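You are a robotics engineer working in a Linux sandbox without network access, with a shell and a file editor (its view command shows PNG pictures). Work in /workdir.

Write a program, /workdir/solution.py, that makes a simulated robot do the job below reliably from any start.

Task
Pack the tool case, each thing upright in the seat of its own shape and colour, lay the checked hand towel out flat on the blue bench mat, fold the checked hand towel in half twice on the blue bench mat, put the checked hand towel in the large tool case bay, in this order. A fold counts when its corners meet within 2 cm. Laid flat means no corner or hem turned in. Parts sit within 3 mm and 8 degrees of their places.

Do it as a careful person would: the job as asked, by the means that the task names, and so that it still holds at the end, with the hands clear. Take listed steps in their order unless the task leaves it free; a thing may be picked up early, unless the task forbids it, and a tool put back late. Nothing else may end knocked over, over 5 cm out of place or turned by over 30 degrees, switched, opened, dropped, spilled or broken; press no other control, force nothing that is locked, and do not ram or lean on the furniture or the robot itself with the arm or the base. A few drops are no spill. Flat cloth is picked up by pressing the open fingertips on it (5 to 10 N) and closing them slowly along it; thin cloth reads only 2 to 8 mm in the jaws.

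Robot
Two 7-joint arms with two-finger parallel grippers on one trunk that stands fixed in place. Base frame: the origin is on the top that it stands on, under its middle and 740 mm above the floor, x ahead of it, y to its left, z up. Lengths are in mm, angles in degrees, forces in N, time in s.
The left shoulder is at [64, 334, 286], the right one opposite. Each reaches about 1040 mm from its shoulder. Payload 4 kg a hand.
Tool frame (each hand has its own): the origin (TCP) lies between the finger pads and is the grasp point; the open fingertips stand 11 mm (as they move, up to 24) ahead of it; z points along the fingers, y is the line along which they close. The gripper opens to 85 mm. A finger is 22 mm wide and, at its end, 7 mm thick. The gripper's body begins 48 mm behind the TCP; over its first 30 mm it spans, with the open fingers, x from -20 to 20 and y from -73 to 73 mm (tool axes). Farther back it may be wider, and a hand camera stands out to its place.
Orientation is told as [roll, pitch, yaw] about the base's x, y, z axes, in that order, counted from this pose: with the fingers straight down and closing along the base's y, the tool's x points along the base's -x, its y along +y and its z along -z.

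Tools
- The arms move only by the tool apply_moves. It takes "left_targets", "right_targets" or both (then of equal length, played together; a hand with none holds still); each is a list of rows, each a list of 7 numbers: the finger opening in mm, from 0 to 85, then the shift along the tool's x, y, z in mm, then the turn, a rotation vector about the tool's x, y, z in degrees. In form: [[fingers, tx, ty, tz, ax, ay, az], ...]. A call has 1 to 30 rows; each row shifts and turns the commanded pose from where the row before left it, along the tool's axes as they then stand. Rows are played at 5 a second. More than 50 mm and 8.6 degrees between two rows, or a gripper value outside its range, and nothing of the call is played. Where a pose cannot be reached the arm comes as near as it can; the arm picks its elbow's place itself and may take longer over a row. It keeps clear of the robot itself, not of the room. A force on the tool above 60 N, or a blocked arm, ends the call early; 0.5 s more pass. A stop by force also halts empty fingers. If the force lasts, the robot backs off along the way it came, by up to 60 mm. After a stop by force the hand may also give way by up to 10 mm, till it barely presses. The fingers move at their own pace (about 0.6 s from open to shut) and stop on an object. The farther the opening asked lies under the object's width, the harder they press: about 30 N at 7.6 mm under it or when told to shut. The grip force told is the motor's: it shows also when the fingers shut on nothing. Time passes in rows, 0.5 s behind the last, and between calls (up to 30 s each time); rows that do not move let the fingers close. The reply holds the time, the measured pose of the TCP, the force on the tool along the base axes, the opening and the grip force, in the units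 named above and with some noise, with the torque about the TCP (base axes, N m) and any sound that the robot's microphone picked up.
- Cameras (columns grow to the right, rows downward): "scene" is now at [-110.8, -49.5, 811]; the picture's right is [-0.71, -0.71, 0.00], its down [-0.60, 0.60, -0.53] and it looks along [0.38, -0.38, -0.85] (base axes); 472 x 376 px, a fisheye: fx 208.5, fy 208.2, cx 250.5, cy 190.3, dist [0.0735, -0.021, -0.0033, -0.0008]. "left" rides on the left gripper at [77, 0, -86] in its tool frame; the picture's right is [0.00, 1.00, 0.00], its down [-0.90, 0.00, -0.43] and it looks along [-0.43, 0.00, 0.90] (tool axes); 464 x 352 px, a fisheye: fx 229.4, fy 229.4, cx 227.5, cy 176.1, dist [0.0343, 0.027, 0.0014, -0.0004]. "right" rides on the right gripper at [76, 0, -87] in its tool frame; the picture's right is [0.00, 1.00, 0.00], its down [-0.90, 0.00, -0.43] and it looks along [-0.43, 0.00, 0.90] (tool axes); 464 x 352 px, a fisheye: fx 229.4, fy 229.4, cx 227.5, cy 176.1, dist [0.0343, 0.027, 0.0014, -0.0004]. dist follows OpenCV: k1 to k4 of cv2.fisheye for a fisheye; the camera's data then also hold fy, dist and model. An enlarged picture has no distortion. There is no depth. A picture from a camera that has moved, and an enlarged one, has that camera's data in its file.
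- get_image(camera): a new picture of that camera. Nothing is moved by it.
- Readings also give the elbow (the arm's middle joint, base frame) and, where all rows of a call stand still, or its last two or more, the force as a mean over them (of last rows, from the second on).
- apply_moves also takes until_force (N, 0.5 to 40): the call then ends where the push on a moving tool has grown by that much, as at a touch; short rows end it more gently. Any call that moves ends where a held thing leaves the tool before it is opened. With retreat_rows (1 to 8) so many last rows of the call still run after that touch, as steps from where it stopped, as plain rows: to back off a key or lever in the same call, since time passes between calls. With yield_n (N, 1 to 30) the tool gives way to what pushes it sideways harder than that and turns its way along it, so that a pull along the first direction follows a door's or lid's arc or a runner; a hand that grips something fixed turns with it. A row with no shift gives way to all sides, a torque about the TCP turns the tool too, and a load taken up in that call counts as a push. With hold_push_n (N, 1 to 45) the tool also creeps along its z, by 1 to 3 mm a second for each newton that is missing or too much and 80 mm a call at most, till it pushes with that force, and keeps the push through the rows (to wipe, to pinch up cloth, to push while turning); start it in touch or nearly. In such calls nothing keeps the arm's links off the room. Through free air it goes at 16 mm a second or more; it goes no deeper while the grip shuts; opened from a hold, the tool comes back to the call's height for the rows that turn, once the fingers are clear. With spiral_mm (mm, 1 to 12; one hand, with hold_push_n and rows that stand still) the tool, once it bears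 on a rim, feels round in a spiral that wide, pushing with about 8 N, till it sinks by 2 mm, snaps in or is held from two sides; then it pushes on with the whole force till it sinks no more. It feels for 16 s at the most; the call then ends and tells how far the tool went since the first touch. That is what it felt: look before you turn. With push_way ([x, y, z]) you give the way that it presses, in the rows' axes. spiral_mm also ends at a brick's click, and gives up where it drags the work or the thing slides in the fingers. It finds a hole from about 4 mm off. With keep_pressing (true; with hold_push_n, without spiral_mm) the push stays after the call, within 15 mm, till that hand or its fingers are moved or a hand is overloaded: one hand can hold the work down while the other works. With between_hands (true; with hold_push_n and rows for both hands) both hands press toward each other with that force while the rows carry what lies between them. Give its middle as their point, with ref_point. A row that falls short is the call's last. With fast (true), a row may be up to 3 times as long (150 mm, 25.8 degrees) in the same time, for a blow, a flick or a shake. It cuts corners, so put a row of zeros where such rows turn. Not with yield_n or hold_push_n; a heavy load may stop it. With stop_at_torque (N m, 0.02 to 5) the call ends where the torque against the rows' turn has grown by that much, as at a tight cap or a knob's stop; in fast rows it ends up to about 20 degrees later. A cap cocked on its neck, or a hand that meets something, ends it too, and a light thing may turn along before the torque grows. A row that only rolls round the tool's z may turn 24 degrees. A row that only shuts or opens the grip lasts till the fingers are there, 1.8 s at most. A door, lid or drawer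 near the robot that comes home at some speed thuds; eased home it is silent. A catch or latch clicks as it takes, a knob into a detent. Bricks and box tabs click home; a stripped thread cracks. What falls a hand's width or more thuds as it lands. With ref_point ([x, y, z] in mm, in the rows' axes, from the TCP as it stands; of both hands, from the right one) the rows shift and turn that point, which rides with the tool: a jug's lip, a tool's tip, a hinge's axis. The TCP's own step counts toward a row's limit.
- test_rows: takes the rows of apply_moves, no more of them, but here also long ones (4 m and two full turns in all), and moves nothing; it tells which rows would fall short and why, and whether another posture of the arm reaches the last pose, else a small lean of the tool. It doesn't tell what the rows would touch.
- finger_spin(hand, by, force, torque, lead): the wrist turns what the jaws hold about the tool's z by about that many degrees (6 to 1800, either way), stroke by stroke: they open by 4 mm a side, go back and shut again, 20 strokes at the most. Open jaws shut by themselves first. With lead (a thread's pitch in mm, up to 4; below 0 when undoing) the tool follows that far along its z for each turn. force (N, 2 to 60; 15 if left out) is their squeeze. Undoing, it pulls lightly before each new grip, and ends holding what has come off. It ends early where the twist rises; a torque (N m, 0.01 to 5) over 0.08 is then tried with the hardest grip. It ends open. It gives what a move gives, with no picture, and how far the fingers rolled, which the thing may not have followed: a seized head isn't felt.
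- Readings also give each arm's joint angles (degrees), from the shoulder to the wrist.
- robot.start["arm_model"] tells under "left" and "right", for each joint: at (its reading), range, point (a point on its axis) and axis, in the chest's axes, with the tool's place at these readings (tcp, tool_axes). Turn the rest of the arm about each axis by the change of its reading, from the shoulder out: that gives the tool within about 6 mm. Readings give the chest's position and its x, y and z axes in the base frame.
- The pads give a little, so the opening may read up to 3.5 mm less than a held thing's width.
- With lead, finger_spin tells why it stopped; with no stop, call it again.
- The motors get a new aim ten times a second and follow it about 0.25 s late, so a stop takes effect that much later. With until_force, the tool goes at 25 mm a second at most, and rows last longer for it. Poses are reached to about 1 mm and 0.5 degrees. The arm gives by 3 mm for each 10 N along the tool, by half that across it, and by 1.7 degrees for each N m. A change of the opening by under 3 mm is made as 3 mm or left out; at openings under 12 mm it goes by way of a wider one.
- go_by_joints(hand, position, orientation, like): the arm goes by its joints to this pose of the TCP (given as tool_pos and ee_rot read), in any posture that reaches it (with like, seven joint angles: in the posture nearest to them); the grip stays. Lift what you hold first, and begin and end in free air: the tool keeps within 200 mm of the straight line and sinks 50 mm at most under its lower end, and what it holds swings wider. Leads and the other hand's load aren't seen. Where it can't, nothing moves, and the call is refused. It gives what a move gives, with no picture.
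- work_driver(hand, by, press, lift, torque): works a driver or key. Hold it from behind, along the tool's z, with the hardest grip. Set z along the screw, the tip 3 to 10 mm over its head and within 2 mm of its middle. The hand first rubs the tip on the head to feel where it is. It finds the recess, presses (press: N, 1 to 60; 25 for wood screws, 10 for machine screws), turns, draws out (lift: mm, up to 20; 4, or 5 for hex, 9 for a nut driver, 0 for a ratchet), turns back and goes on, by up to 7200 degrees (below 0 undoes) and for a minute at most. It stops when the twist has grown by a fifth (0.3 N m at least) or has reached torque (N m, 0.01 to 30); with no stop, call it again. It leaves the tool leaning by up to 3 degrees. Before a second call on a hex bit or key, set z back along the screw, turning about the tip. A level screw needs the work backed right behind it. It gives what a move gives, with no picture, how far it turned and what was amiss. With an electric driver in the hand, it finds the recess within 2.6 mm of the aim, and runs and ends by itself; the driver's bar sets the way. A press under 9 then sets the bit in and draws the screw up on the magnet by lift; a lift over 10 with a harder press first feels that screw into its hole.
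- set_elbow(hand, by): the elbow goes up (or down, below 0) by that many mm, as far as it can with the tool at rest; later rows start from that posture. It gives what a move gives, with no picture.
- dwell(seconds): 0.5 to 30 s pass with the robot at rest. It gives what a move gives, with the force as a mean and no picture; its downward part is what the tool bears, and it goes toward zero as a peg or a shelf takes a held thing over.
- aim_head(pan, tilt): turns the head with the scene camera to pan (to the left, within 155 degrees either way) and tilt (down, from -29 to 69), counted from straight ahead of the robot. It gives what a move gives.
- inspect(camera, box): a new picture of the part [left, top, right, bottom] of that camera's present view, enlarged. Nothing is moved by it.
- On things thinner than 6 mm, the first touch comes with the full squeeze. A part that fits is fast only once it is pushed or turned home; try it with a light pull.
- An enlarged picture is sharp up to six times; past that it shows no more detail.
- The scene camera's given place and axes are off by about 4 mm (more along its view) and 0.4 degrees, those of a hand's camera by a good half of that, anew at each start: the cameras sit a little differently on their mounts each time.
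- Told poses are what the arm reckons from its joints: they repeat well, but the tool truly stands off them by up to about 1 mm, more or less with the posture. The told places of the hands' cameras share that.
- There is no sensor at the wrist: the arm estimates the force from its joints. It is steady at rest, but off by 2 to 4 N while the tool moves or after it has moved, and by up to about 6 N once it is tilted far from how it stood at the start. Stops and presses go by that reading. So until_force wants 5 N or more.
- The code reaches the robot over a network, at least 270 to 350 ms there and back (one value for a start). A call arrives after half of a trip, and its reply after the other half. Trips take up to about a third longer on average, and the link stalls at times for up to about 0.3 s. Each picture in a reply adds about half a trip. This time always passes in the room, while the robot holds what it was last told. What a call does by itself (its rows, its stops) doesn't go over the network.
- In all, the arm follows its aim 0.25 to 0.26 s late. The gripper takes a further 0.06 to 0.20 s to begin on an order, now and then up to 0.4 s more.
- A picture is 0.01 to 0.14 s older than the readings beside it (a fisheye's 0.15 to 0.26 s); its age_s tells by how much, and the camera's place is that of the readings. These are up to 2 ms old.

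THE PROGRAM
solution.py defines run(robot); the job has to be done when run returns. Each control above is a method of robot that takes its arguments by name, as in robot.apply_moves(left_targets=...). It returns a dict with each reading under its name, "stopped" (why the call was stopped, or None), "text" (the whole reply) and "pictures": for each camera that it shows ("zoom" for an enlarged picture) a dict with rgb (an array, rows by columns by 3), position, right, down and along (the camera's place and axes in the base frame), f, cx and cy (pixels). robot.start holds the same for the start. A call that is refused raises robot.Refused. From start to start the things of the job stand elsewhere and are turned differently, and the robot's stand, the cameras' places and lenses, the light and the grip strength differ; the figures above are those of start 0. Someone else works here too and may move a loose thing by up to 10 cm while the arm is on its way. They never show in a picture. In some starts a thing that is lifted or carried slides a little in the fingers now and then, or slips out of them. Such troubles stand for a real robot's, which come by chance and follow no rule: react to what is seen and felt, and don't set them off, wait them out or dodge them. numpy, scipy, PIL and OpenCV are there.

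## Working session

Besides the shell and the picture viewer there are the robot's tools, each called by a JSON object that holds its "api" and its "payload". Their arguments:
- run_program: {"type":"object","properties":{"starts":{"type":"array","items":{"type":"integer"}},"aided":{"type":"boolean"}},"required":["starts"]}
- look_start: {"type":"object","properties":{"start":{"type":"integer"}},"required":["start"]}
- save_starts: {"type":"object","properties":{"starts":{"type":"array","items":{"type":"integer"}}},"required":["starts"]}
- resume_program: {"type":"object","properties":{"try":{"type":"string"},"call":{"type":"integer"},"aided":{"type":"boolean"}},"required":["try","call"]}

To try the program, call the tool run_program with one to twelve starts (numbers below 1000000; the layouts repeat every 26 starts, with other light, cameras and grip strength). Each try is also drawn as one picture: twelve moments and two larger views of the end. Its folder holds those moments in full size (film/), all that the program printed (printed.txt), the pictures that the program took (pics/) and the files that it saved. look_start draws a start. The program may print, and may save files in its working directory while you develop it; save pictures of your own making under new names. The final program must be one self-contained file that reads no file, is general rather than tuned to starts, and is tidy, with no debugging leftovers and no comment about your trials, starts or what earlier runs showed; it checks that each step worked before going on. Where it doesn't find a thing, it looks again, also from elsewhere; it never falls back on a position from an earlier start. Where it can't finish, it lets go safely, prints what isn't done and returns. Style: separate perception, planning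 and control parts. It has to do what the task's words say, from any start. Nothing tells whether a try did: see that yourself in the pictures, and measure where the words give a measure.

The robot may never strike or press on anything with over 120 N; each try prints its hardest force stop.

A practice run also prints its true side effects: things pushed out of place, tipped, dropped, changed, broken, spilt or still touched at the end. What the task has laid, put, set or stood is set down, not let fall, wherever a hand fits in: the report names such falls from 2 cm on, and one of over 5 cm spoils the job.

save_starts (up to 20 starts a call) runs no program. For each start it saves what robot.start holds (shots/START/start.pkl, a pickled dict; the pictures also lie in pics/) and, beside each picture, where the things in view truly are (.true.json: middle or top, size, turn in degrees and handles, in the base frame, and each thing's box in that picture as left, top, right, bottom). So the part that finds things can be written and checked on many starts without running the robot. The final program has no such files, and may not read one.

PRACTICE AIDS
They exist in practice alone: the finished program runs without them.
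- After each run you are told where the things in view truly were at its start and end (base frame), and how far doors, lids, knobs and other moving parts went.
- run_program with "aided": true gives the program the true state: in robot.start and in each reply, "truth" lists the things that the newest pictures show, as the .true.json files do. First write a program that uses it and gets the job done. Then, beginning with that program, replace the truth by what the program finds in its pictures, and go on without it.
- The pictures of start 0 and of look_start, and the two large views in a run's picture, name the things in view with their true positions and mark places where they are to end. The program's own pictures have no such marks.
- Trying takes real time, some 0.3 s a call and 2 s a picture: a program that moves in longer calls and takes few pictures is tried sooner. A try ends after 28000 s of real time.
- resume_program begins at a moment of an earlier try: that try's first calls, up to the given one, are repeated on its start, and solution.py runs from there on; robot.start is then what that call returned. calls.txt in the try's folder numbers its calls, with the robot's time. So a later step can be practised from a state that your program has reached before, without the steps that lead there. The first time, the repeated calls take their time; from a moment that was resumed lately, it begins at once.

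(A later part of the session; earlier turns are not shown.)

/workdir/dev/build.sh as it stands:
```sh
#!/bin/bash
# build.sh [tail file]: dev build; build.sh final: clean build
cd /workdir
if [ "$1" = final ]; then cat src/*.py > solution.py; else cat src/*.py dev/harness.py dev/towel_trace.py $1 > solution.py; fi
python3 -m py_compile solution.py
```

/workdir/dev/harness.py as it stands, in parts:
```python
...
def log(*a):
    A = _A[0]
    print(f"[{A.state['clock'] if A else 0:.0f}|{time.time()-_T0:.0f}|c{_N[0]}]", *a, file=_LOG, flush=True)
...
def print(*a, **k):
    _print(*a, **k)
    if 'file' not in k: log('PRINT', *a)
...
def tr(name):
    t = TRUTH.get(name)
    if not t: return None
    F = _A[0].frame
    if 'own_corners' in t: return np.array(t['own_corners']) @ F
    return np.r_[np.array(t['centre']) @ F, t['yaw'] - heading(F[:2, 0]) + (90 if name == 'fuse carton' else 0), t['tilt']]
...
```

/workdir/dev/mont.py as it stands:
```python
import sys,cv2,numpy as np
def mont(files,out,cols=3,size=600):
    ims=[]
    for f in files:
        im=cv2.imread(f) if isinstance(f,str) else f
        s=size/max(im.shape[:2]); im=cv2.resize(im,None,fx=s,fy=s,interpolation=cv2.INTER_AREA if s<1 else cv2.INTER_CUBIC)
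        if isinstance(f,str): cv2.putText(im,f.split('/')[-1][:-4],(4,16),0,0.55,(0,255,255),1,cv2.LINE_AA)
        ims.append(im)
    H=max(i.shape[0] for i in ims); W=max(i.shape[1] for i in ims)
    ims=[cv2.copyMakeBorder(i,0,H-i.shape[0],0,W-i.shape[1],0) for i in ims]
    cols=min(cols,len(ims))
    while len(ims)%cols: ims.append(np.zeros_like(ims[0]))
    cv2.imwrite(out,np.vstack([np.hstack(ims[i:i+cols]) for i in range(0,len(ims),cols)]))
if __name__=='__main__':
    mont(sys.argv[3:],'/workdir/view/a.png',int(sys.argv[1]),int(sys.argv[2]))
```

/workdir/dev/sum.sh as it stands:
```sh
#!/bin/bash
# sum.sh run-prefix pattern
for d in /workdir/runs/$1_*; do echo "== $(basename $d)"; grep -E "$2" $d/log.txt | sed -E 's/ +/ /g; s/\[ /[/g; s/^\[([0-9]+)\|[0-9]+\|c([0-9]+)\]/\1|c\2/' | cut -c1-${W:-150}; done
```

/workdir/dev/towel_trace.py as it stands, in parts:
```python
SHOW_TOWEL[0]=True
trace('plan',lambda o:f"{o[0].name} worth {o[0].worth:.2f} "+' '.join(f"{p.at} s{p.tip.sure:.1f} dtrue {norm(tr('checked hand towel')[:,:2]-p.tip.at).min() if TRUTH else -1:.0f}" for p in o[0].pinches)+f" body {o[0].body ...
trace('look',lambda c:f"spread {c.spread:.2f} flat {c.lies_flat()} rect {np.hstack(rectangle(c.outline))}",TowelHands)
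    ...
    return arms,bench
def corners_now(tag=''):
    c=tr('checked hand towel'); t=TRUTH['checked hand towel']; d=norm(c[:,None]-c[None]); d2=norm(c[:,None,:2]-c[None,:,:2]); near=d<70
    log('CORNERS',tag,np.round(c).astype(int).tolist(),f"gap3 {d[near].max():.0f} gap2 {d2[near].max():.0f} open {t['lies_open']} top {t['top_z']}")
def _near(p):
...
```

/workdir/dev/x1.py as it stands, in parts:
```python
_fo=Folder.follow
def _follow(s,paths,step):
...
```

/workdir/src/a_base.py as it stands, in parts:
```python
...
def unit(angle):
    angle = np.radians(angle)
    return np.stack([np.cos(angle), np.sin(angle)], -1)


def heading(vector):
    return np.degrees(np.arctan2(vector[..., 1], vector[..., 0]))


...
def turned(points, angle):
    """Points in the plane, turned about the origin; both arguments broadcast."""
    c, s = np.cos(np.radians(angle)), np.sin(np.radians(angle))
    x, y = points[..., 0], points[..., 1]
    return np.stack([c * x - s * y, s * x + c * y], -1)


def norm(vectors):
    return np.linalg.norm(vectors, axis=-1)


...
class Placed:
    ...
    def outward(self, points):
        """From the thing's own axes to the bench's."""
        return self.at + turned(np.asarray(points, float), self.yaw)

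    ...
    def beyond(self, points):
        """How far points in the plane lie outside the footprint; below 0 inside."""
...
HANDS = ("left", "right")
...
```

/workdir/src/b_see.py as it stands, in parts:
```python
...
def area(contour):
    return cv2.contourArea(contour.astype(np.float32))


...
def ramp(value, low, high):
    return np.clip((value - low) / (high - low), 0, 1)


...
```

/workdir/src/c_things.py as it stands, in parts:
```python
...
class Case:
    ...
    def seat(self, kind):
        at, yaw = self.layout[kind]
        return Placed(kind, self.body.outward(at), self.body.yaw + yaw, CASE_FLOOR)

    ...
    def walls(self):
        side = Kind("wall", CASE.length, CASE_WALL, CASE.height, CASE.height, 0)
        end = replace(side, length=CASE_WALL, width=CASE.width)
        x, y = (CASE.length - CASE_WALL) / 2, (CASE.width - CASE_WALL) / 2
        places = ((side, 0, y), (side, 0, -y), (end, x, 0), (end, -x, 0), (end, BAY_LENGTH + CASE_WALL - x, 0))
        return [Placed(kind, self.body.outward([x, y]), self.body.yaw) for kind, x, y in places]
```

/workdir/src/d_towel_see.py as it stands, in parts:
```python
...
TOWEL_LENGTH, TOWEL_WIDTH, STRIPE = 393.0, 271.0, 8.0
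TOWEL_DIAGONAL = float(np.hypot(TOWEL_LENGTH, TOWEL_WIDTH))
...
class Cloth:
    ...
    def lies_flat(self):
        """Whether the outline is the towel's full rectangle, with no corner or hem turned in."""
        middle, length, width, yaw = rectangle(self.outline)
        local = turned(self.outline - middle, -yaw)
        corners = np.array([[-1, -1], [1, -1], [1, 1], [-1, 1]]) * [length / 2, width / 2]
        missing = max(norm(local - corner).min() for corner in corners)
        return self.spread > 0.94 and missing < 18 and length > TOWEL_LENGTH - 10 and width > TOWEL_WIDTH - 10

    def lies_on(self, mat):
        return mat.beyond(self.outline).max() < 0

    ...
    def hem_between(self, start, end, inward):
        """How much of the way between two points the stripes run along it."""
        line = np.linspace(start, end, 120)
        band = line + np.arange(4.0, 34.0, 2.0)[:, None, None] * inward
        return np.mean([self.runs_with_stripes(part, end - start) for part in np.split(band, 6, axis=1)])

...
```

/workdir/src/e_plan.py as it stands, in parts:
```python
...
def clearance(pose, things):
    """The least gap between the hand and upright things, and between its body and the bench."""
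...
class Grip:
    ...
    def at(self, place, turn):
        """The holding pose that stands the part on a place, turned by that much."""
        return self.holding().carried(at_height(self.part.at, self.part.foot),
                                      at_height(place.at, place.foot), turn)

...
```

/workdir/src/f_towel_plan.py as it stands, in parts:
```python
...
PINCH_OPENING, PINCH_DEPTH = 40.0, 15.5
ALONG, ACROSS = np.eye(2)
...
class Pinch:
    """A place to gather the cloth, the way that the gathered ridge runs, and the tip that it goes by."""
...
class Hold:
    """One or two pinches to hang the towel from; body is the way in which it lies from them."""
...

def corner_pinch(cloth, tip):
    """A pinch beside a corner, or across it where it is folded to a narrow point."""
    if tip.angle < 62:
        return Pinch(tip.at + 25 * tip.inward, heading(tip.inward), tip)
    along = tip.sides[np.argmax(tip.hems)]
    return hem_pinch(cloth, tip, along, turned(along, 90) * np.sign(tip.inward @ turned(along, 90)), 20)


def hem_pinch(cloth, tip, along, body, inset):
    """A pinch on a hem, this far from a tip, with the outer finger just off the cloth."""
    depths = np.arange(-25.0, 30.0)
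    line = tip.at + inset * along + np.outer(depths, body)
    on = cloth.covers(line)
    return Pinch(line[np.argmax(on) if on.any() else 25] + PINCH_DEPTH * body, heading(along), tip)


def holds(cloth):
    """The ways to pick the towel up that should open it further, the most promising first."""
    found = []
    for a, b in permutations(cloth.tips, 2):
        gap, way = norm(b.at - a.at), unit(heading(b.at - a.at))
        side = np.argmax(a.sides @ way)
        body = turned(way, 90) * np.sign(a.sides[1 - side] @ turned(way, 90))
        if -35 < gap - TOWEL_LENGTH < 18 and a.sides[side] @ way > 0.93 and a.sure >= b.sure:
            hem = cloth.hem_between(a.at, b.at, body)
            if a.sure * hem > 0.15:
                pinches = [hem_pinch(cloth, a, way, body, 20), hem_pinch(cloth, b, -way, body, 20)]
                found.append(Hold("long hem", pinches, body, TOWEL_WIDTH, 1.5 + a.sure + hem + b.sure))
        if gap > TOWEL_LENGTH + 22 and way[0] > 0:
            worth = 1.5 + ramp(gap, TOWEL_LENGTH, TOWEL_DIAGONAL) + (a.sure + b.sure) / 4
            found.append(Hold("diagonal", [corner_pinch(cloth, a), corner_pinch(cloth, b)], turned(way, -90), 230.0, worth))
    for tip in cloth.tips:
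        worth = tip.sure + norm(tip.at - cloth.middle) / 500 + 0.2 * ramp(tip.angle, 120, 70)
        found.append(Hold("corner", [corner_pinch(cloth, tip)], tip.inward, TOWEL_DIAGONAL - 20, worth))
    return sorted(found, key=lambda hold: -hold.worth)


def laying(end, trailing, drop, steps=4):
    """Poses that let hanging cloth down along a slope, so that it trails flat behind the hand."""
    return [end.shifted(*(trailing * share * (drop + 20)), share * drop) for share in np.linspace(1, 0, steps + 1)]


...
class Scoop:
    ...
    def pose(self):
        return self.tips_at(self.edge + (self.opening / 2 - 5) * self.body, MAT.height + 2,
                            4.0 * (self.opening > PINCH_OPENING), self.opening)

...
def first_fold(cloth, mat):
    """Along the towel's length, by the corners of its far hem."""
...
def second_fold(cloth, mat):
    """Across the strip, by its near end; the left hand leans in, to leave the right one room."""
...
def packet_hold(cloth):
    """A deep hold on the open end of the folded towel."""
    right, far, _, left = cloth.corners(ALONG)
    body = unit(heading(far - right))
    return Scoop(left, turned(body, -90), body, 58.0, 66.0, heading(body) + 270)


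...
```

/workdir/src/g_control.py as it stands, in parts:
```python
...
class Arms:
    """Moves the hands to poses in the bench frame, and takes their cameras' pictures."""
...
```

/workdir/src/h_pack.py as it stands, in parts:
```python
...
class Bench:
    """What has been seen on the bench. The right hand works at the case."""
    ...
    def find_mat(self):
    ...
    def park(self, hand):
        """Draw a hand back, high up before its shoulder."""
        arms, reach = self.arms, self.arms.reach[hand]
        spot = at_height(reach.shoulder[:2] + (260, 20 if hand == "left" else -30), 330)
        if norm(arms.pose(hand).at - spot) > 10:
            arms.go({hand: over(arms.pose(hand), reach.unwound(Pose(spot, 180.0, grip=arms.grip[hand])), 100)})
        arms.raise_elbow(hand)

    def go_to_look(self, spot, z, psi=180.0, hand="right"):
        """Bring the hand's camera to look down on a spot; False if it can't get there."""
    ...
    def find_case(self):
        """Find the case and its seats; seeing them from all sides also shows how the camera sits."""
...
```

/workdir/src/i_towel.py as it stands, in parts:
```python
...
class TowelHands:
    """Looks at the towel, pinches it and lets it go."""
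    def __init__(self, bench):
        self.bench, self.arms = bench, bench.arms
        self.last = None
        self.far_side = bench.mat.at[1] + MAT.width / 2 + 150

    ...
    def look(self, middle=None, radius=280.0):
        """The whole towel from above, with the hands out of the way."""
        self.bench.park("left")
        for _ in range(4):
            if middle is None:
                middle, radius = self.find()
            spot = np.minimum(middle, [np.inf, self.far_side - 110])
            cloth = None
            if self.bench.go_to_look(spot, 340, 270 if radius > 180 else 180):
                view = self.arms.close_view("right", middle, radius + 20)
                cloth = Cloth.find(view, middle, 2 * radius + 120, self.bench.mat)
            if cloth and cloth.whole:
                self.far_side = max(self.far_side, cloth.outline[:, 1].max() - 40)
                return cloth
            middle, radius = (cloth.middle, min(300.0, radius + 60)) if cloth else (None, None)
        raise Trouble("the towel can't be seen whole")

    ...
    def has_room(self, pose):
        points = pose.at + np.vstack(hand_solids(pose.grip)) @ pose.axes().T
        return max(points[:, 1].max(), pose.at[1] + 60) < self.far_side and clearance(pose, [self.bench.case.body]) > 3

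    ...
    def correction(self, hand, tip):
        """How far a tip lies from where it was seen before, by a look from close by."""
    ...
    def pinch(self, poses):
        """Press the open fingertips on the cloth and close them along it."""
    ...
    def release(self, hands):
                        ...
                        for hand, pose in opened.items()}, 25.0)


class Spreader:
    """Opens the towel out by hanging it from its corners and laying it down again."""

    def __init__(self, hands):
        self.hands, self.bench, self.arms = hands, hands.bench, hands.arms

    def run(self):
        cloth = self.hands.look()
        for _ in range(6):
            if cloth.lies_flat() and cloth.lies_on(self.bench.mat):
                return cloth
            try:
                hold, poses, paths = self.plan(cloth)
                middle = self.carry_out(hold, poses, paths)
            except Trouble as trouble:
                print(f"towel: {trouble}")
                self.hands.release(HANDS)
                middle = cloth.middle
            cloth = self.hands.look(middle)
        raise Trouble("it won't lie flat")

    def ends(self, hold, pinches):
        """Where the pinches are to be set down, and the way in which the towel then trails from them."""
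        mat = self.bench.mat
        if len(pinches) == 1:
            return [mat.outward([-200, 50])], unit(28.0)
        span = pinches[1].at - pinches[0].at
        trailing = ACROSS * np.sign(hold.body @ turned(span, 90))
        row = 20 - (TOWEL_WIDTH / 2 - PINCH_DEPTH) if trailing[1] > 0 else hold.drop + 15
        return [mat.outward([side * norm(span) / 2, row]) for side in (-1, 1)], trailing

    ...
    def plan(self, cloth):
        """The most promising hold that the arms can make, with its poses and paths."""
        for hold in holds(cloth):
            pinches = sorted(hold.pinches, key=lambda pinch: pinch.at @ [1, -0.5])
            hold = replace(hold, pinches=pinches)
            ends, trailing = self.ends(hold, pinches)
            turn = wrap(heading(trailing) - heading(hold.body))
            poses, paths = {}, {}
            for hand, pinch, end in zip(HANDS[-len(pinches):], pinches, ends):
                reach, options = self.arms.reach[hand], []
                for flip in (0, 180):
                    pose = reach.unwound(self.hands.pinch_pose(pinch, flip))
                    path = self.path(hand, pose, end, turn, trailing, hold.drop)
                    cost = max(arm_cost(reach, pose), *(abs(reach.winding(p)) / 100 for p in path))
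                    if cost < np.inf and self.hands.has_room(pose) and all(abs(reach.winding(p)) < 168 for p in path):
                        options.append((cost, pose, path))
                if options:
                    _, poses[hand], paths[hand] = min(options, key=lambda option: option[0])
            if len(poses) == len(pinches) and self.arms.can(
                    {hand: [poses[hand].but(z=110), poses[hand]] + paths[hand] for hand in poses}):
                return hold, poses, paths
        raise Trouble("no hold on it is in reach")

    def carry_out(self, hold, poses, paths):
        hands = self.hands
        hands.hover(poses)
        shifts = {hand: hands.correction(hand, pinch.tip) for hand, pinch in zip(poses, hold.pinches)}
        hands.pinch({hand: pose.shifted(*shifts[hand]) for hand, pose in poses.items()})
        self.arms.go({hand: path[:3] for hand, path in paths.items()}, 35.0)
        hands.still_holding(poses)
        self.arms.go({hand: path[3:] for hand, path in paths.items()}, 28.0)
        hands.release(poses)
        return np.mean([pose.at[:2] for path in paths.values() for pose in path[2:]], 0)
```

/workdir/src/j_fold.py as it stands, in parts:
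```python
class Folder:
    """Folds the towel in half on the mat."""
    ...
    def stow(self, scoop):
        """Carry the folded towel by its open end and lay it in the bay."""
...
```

View /workdir/view/a.png

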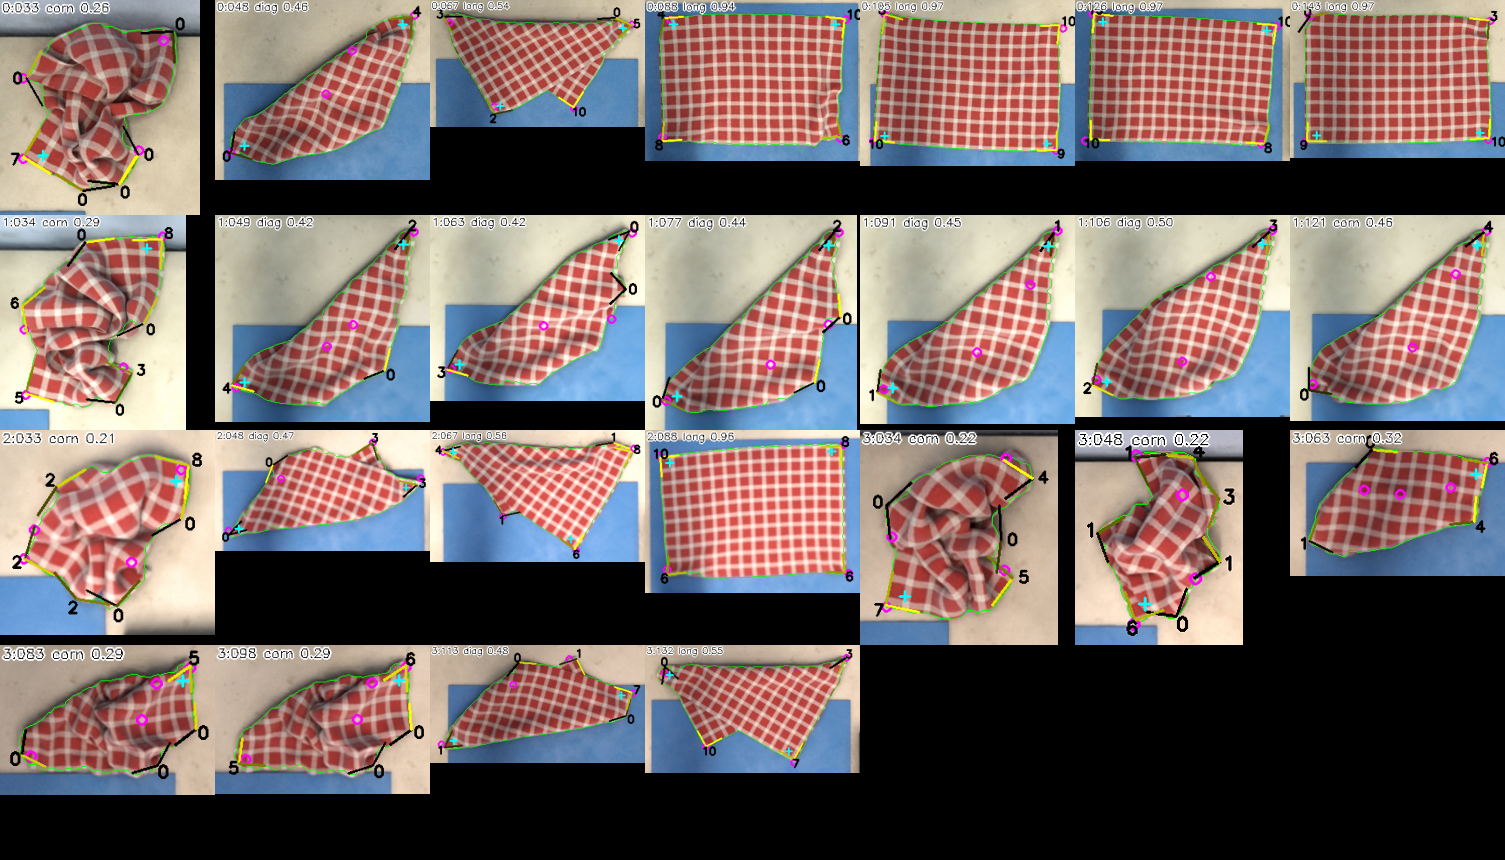

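```bash
cd /workdir; W=190 dev/sum.sh 021_start5 'view look|look spread|PRINT|plan' 2>/dev/null; grep -E 'view look|look spread|PRINT|  plan|go_to_look' runs/021_start5/log.txt | sed -E 's/ +/ /g' | cut -c1-170 | tail -14; python3 dev/mont.py 4 300 $(ls runs/021_start5/pics/*.png | tail -4)
```

```text
== 021_start5_*
[118|188|c65] plan diagonal worth 2.02 [228.3 95.8] s0.1 dtrue 1 [556.2 219.8] s0.5 dtrue 7 body [ 0.4 -0.9]
[153|249|c81] go_to_look<look r [426.2 167.2 340.3 270.2 -0. 0.3 42. ] e[ 0.4 -0.9 0.3 0.2] w42.5 gf0.0 F[-0.3 1.1 0.6] j[9, 11, -16, 88, 3, 81, 20] el-129 
[155|251|c83] view look<<module> right [[522, 103, 12], [629, 268, 1], [351, 122, 4], [257, 341, 36]] open 0.51 top 40.0
[155|251|c83] look spread 0.50 flat False rect [424.6 221.9 389.4 209. -7.4]
[155|252|c84] plan long hem worth 3.11 [258.9 325.1] s0.1 dtrue 8 [507.4 124. ] s0.9 dtrue 5 body [0.7 0.7]
[188|299|c98] go_to_look<look r [423.2 91.8 339.4 270.4 0.5 0.1 42. ] e[-1.3 0.7 -0.6 0.4] w42.5 gf0.1 F[-1.1 0.6 2.1] j[1, 2, -17, 99, 1, 79, 27] el-188 
[190|301|c100] view look<<module> right [[605, -59, 18], [585, 185, 7], [290, 131, 4], [243, -74, 11]] open 0.8 top 36.0
[192|302|c102] go_to_look<look r [420.9 53.9 340.8 270.2 0. 0. 42. ] e[-0.8 -0.4 0.8 0.2] w42.5 gf0.1 F[-0.9 2.3 1.4] j[-2, -3, -15, 103, -1, 80, 32] el-212 
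[193|304|c104] view look<<module> right [[605, -59, 18], [585, 185, 7], [290, 131, 4], [243, -74, 11]] open 0.8 top 36.0
[195|305|c106] go_to_look<look r [420.2 50.2 339.6 269.7 -0.1 -0.1 42. ] e[-0.1 0. -0.4 -0.3] w42.5 gf0.0 F[-1.1 1.3 0.5] j[-2, -4, -14, 104, -1, 80, 32] el-213 
[196|307|c108] view look<<module> right [[605, -59, 18], [585, 185, 7], [290, 131, 4], [243, -74, 11]] open 0.8 top 36.0
[199|309|c110] go_to_look<look r [420.7 49.3 339.4 270.2 -0.1 -0.1 42. ] e[ 0.5 -1. -0.6 0.2] w42.5 gf0.0 F[-1.7 1.1 0. ] j[-2, -4, -14, 104, -1, 80, 33] el-214 
[200|310|c112] view look<<module> right [[605, -59, 18], [585, 185, 7], [290, 131, 4], [243, -74, 11]] open 0.8 top 36.0
[200|311|c112] PRINT the towel can't be seen whole
```

View /workdir/view/a.png

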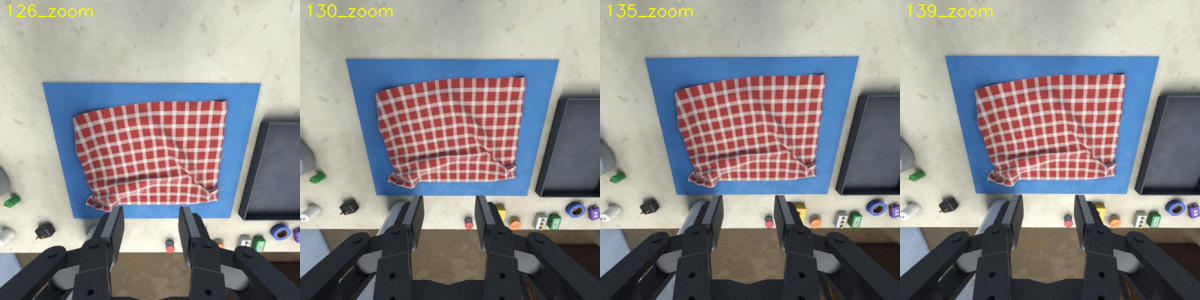

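```bash
cd /workdir; cat dev/ed.py; python3 - <<'E'
import re
def sub(f,a,b,n=1):
    s=open(f).read(); assert s.count(a)>=1,(f,a); open(f,'w').write(s.replace(a,b) if n==0 else s.replace(a,b,n))
f='src/d_towel_see.py'
sub(f,'''    def lies_on(self, mat):''','''    def lies_folded(self, length, width):
        """Whether the outline is a filled rectangle of about this size."""
        corners = self.corners(np.array([1.0, 0.0]))
        sides = norm(np.roll(corners, -1, 0) - corners).reshape(2, 2)
        over = sides[:, np.argsort(-sides.sum(0))] - [length, width]
        return bool(np.all((over > -22) & (over < 22))) and area(self.outline) > 0.93 * area(corners)

    def lies_on(self, mat):''')
f='src/f_towel_plan.py'
s=open(f).read()
a=s.index('def corner_pinch'); b=s.index('def hem_pinch')
s=s[:a]+'''def corner_pinch(cloth, tip, inset=20.0):
    """A pinch beside a corner, or across it where it is folded to a narrow point."""
    if tip.angle < 62:
        return Pinch(tip.at + (inset + 5) * tip.inward, heading(tip.inward), tip)
    along = tip.sides[np.argmax(tip.hems)]
    return hem_pinch(cloth, tip, along, turned(along, 90) * np.sign(tip.inward @ turned(along, 90)), inset)


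'''+s[b:]
a=s.index('def holds'); b=s.index('def laying')
s=s[:a]+'''def holds(cloth, missed=()):
    """The ways to pick the towel up that should open it further, the most promising first.

    missed lists the places at which pinches have come to nothing.
    """
    def misses(*tips):
        return sum(norm(tip.at - place) < 30 for tip in tips for place in missed)

    def inset(tip):
        return 20.0 + 16 * (misses(tip) % 3)

    found = []
    for a, b in permutations(cloth.tips, 2):
        gap, way = norm(b.at - a.at), unit(heading(b.at - a.at))
        side = np.argmax(a.sides @ way)
        body = turned(way, 90) * np.sign(a.sides[1 - side] @ turned(way, 90))
        if -45 < gap - TOWEL_LENGTH < 18 and a.sides[side] @ way > 0.93 and a.sure >= b.sure:
            hem = cloth.hem_between(a.at, b.at, body)
            if a.sure * hem > 0.15:
                pinches = [hem_pinch(cloth, a, way, body, inset(a)), hem_pinch(cloth, b, -way, body, inset(b))]
                worth = 1.5 + a.sure + hem + b.sure + 2 * (cloth.spread > 0.9 and body[1] > 0) - misses(a, b)
                found.append(Hold("long hem", pinches, body, TOWEL_WIDTH, worth))
        if gap > TOWEL_LENGTH + 22 and way[0] > 0:
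            pinches = [corner_pinch(cloth, tip, inset(tip)) for tip in (a, b)]
            worth = 1.5 + ramp(gap, TOWEL_LENGTH, TOWEL_DIAGONAL) + (a.sure + b.sure) / 4 - 0.6 * misses(a, b)
            found.append(Hold("diagonal", pinches, turned(way, -90), 230.0, worth))
    for tip in cloth.tips:
        worth = tip.sure + norm(tip.at - cloth.middle) / 500 + 0.2 * ramp(tip.angle, 120, 70) - 0.35 * misses(tip)
        found.append(Hold("corner", [corner_pinch(cloth, tip, inset(tip))], tip.inward, TOWEL_DIAGONAL + 5, worth))
    found += [Hold("heap", [Pinch(cloth.middle, ridge, opening=60.0)], ALONG, TOWEL_LENGTH, -1.0) for ridge in (0, 90)]
    return sorted(found, key=lambda hold: -hold.worth)


'''+s[b:]
open(f,'w').write(s)

f='src/i_towel.py'
sub(f,'''            spot = np.minimum(middle, [np.inf, self.far_side - 110])
            cloth = None
            if self.bench.go_to_look(spot, 340, 270 if radius > 180 else 180):''','''            psi, cloth = 270 if radius > 180 else 180, None
            spot = np.minimum(middle + 0.2 * radius * unit(psi), [np.inf, self.far_side - 110])
            if self.bench.go_to_look(spot, 340, psi):''')
sub(f,'''        return max(points[:, 1].max(), pose.at[1] + 60) < self.far_side and clearance(pose, [self.bench.case.body]) > 3''',
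'''        things = self.bench.case.walls() + [self.bench.case.seat(kind) for kind in self.bench.case.layout]
        return max(points[:, 1].max(), pose.at[1] + 60) < self.far_side and clearance(pose, things) > 3''')
sub(f,"        self.last = None\n","")
s=open(f).read()
a=s.index('class Spreader'); b=s.index('    def ends(')
s=s[:a]+'''class Spreader:
    """Opens the towel out by hanging it from its corners and laying it down again."""

    def __init__(self, hands):
        self.hands, self.bench, self.arms = hands, hands.bench, hands.arms
        self.missed = []

    def run(self, cloth):
        """Pick the towel up and lay it down once; tells where it should then lie."""
        hold, poses, paths = self.plan(cloth)
        self.missed += [pinch.tip.at for pinch in hold.pinches if pinch.tip]
        middle = self.carry_out(hold, poses, paths)
        self.missed = []
        return middle

'''+s[b:]
s=s.replace("return [mat.outward([-200, 50])], unit(28.0)","return [mat.outward([-222, 65])], unit(20.0)")
s=s.replace("row = 20 - (TOWEL_WIDTH / 2 - PINCH_DEPTH) if","row = 7 - (TOWEL_WIDTH / 2 - PINCH_DEPTH) if")
s=s.replace("for hold in holds(cloth):","for hold in holds(cloth, self.missed):")
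s=s.replace("hands.correction(hand, pinch.tip) for","hands.correction(hand, pinch.tip) if pinch.tip else np.zeros(2)\n                  for")
open(f,'w').write(s)

open('src/k_towel_job.py','w').write('''

class TowelJob:
    """Takes the towel through its steps, and looks after each how far it has truly got."""

    STEPS = ("laid flat", "folded once", "folded twice", "put in the bay")

    def __init__(self, bench):
        self.bench, self.hands = bench, TowelHands(bench)
        self.spreader, self.folder = Spreader(self.hands), Folder(self.hands)
        self.done = 0

    def shows(self, cloth, steps):
        """Whether the towel looks as it should after so many steps."""
        mat = self.bench.mat
        if steps == 4:
            return self.bench.case.body.beyond(cloth.outline).max() < 0
        if steps == 1:
            return cloth.lies_flat() and cloth.lies_on(mat)
        return cloth.lies_folded(TOWEL_LENGTH / (steps - 1), TOWEL_WIDTH / 2) and cloth.lies_on(mat)

    def step(self, cloth):
        """Do the next step; tells the middle and the radius of the place to look at then."""
        mat = self.bench.mat
        if self.done == 0:
            return self.spreader.run(cloth), 280.0
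        if self.done == 1:
            return self.folder.run(first_fold(cloth, mat)), 220.0
        if self.done == 2:
            return self.folder.run(second_fold(cloth, mat)), 140.0
        return self.folder.stow(packet_hold(cloth)), 140.0

    def run(self):
        place, hoped = (), 1
        for _ in range(30):
            cloth = self.hands.look(*place)
            self.done = next((steps for steps in (hoped, self.done, 1) if steps and self.shows(cloth, steps)), 0)
            if self.done == len(self.STEPS):
                return
            try:
                place, hoped = self.step(cloth), self.done + 1
            except Trouble as trouble:
                print(f"towel, to be {self.STEPS[self.done]}: {trouble}")
                self.hands.release(HANDS)
                place, hoped = (cloth.middle, 240.0), 1
''')
E
cat > dev/tail_towel.py <<'E'
_sh=TowelJob.shows
def _shows(s,c,k):
    o=_sh(s,c,k); q=c.corners(ALONG)
    if o or k>1: corners_now(f'step{k} {o} sides {norm(np.roll(q,-1,0)-q).round().astype(int).tolist()}')
    return o
TowelJob.shows=_shows
def begin(robot):
    arms=Arms(robot); bench=Bench(arms); bench.find_mat(); bench.park('left'); bench.find_case()
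    return arms,bench
def dev(robot):
    arms,bench=begin(robot); J=TowelJob(bench); n=[0]; st=J.step
    def step(c):
        n[0]+=1
        if n[0]>13: raise KeyError('enough')
        return st(c)
    J.step=step
    try: J.run()
    except (Trouble,KeyError) as t: print(t)
    print(J.done,n[0])
E
python3 - <<'E'
s=open('/workdir/dev/towel_trace.py').read()
a=s.index('_fo=Folder.follow'); s=s[:a]
s=s.replace("""f"{p.at} s{p.tip.sure:.1f} dtrue {norm(tr('checked hand towel')[:,:2]-p.tip.at).min() if TRUTH else -1:.0f}" for p in o[0].pinches)""","""f"{p.at} s{p.tip.sure:.1f} dtrue {norm(tr('checked hand towel')[:,:2]-p.tip.at).min() if TRUTH else -1:.0f}" for p in o[0].pinches if p.tip)""")
s=s.replace("""def corners_now(tag=''):
""","""def corners_now(tag=''):
    if not TRUTH: return log('CORNERS',tag)
""")
open('/workdir/dev/towel_trace.py','w').write(s)
E
dev/build.sh dev/tail_towel.py
```

```text
def sub(f,a,b):
    f='/workdir/src/'+f if '/' not in f else f
    s=open(f).read(); assert s.count(a)==1,(f,a,s.count(a)); open(f,'w').write(s.replace(a,b))
def between(f,a,b,new):
    f='/workdir/src/'+f if '/' not in f else f
    s=open(f).read(); assert s.count(a)==1,(f,a,s.count(a)); i=s.index(a); j=s.index(b,i+1) if b else len(s); open(f,'w').write(s[:i]+new+s[j:])
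Traceback (most recent call last):
  File "<stdin>", line 2, in <module>
ValueError: substring not found
```

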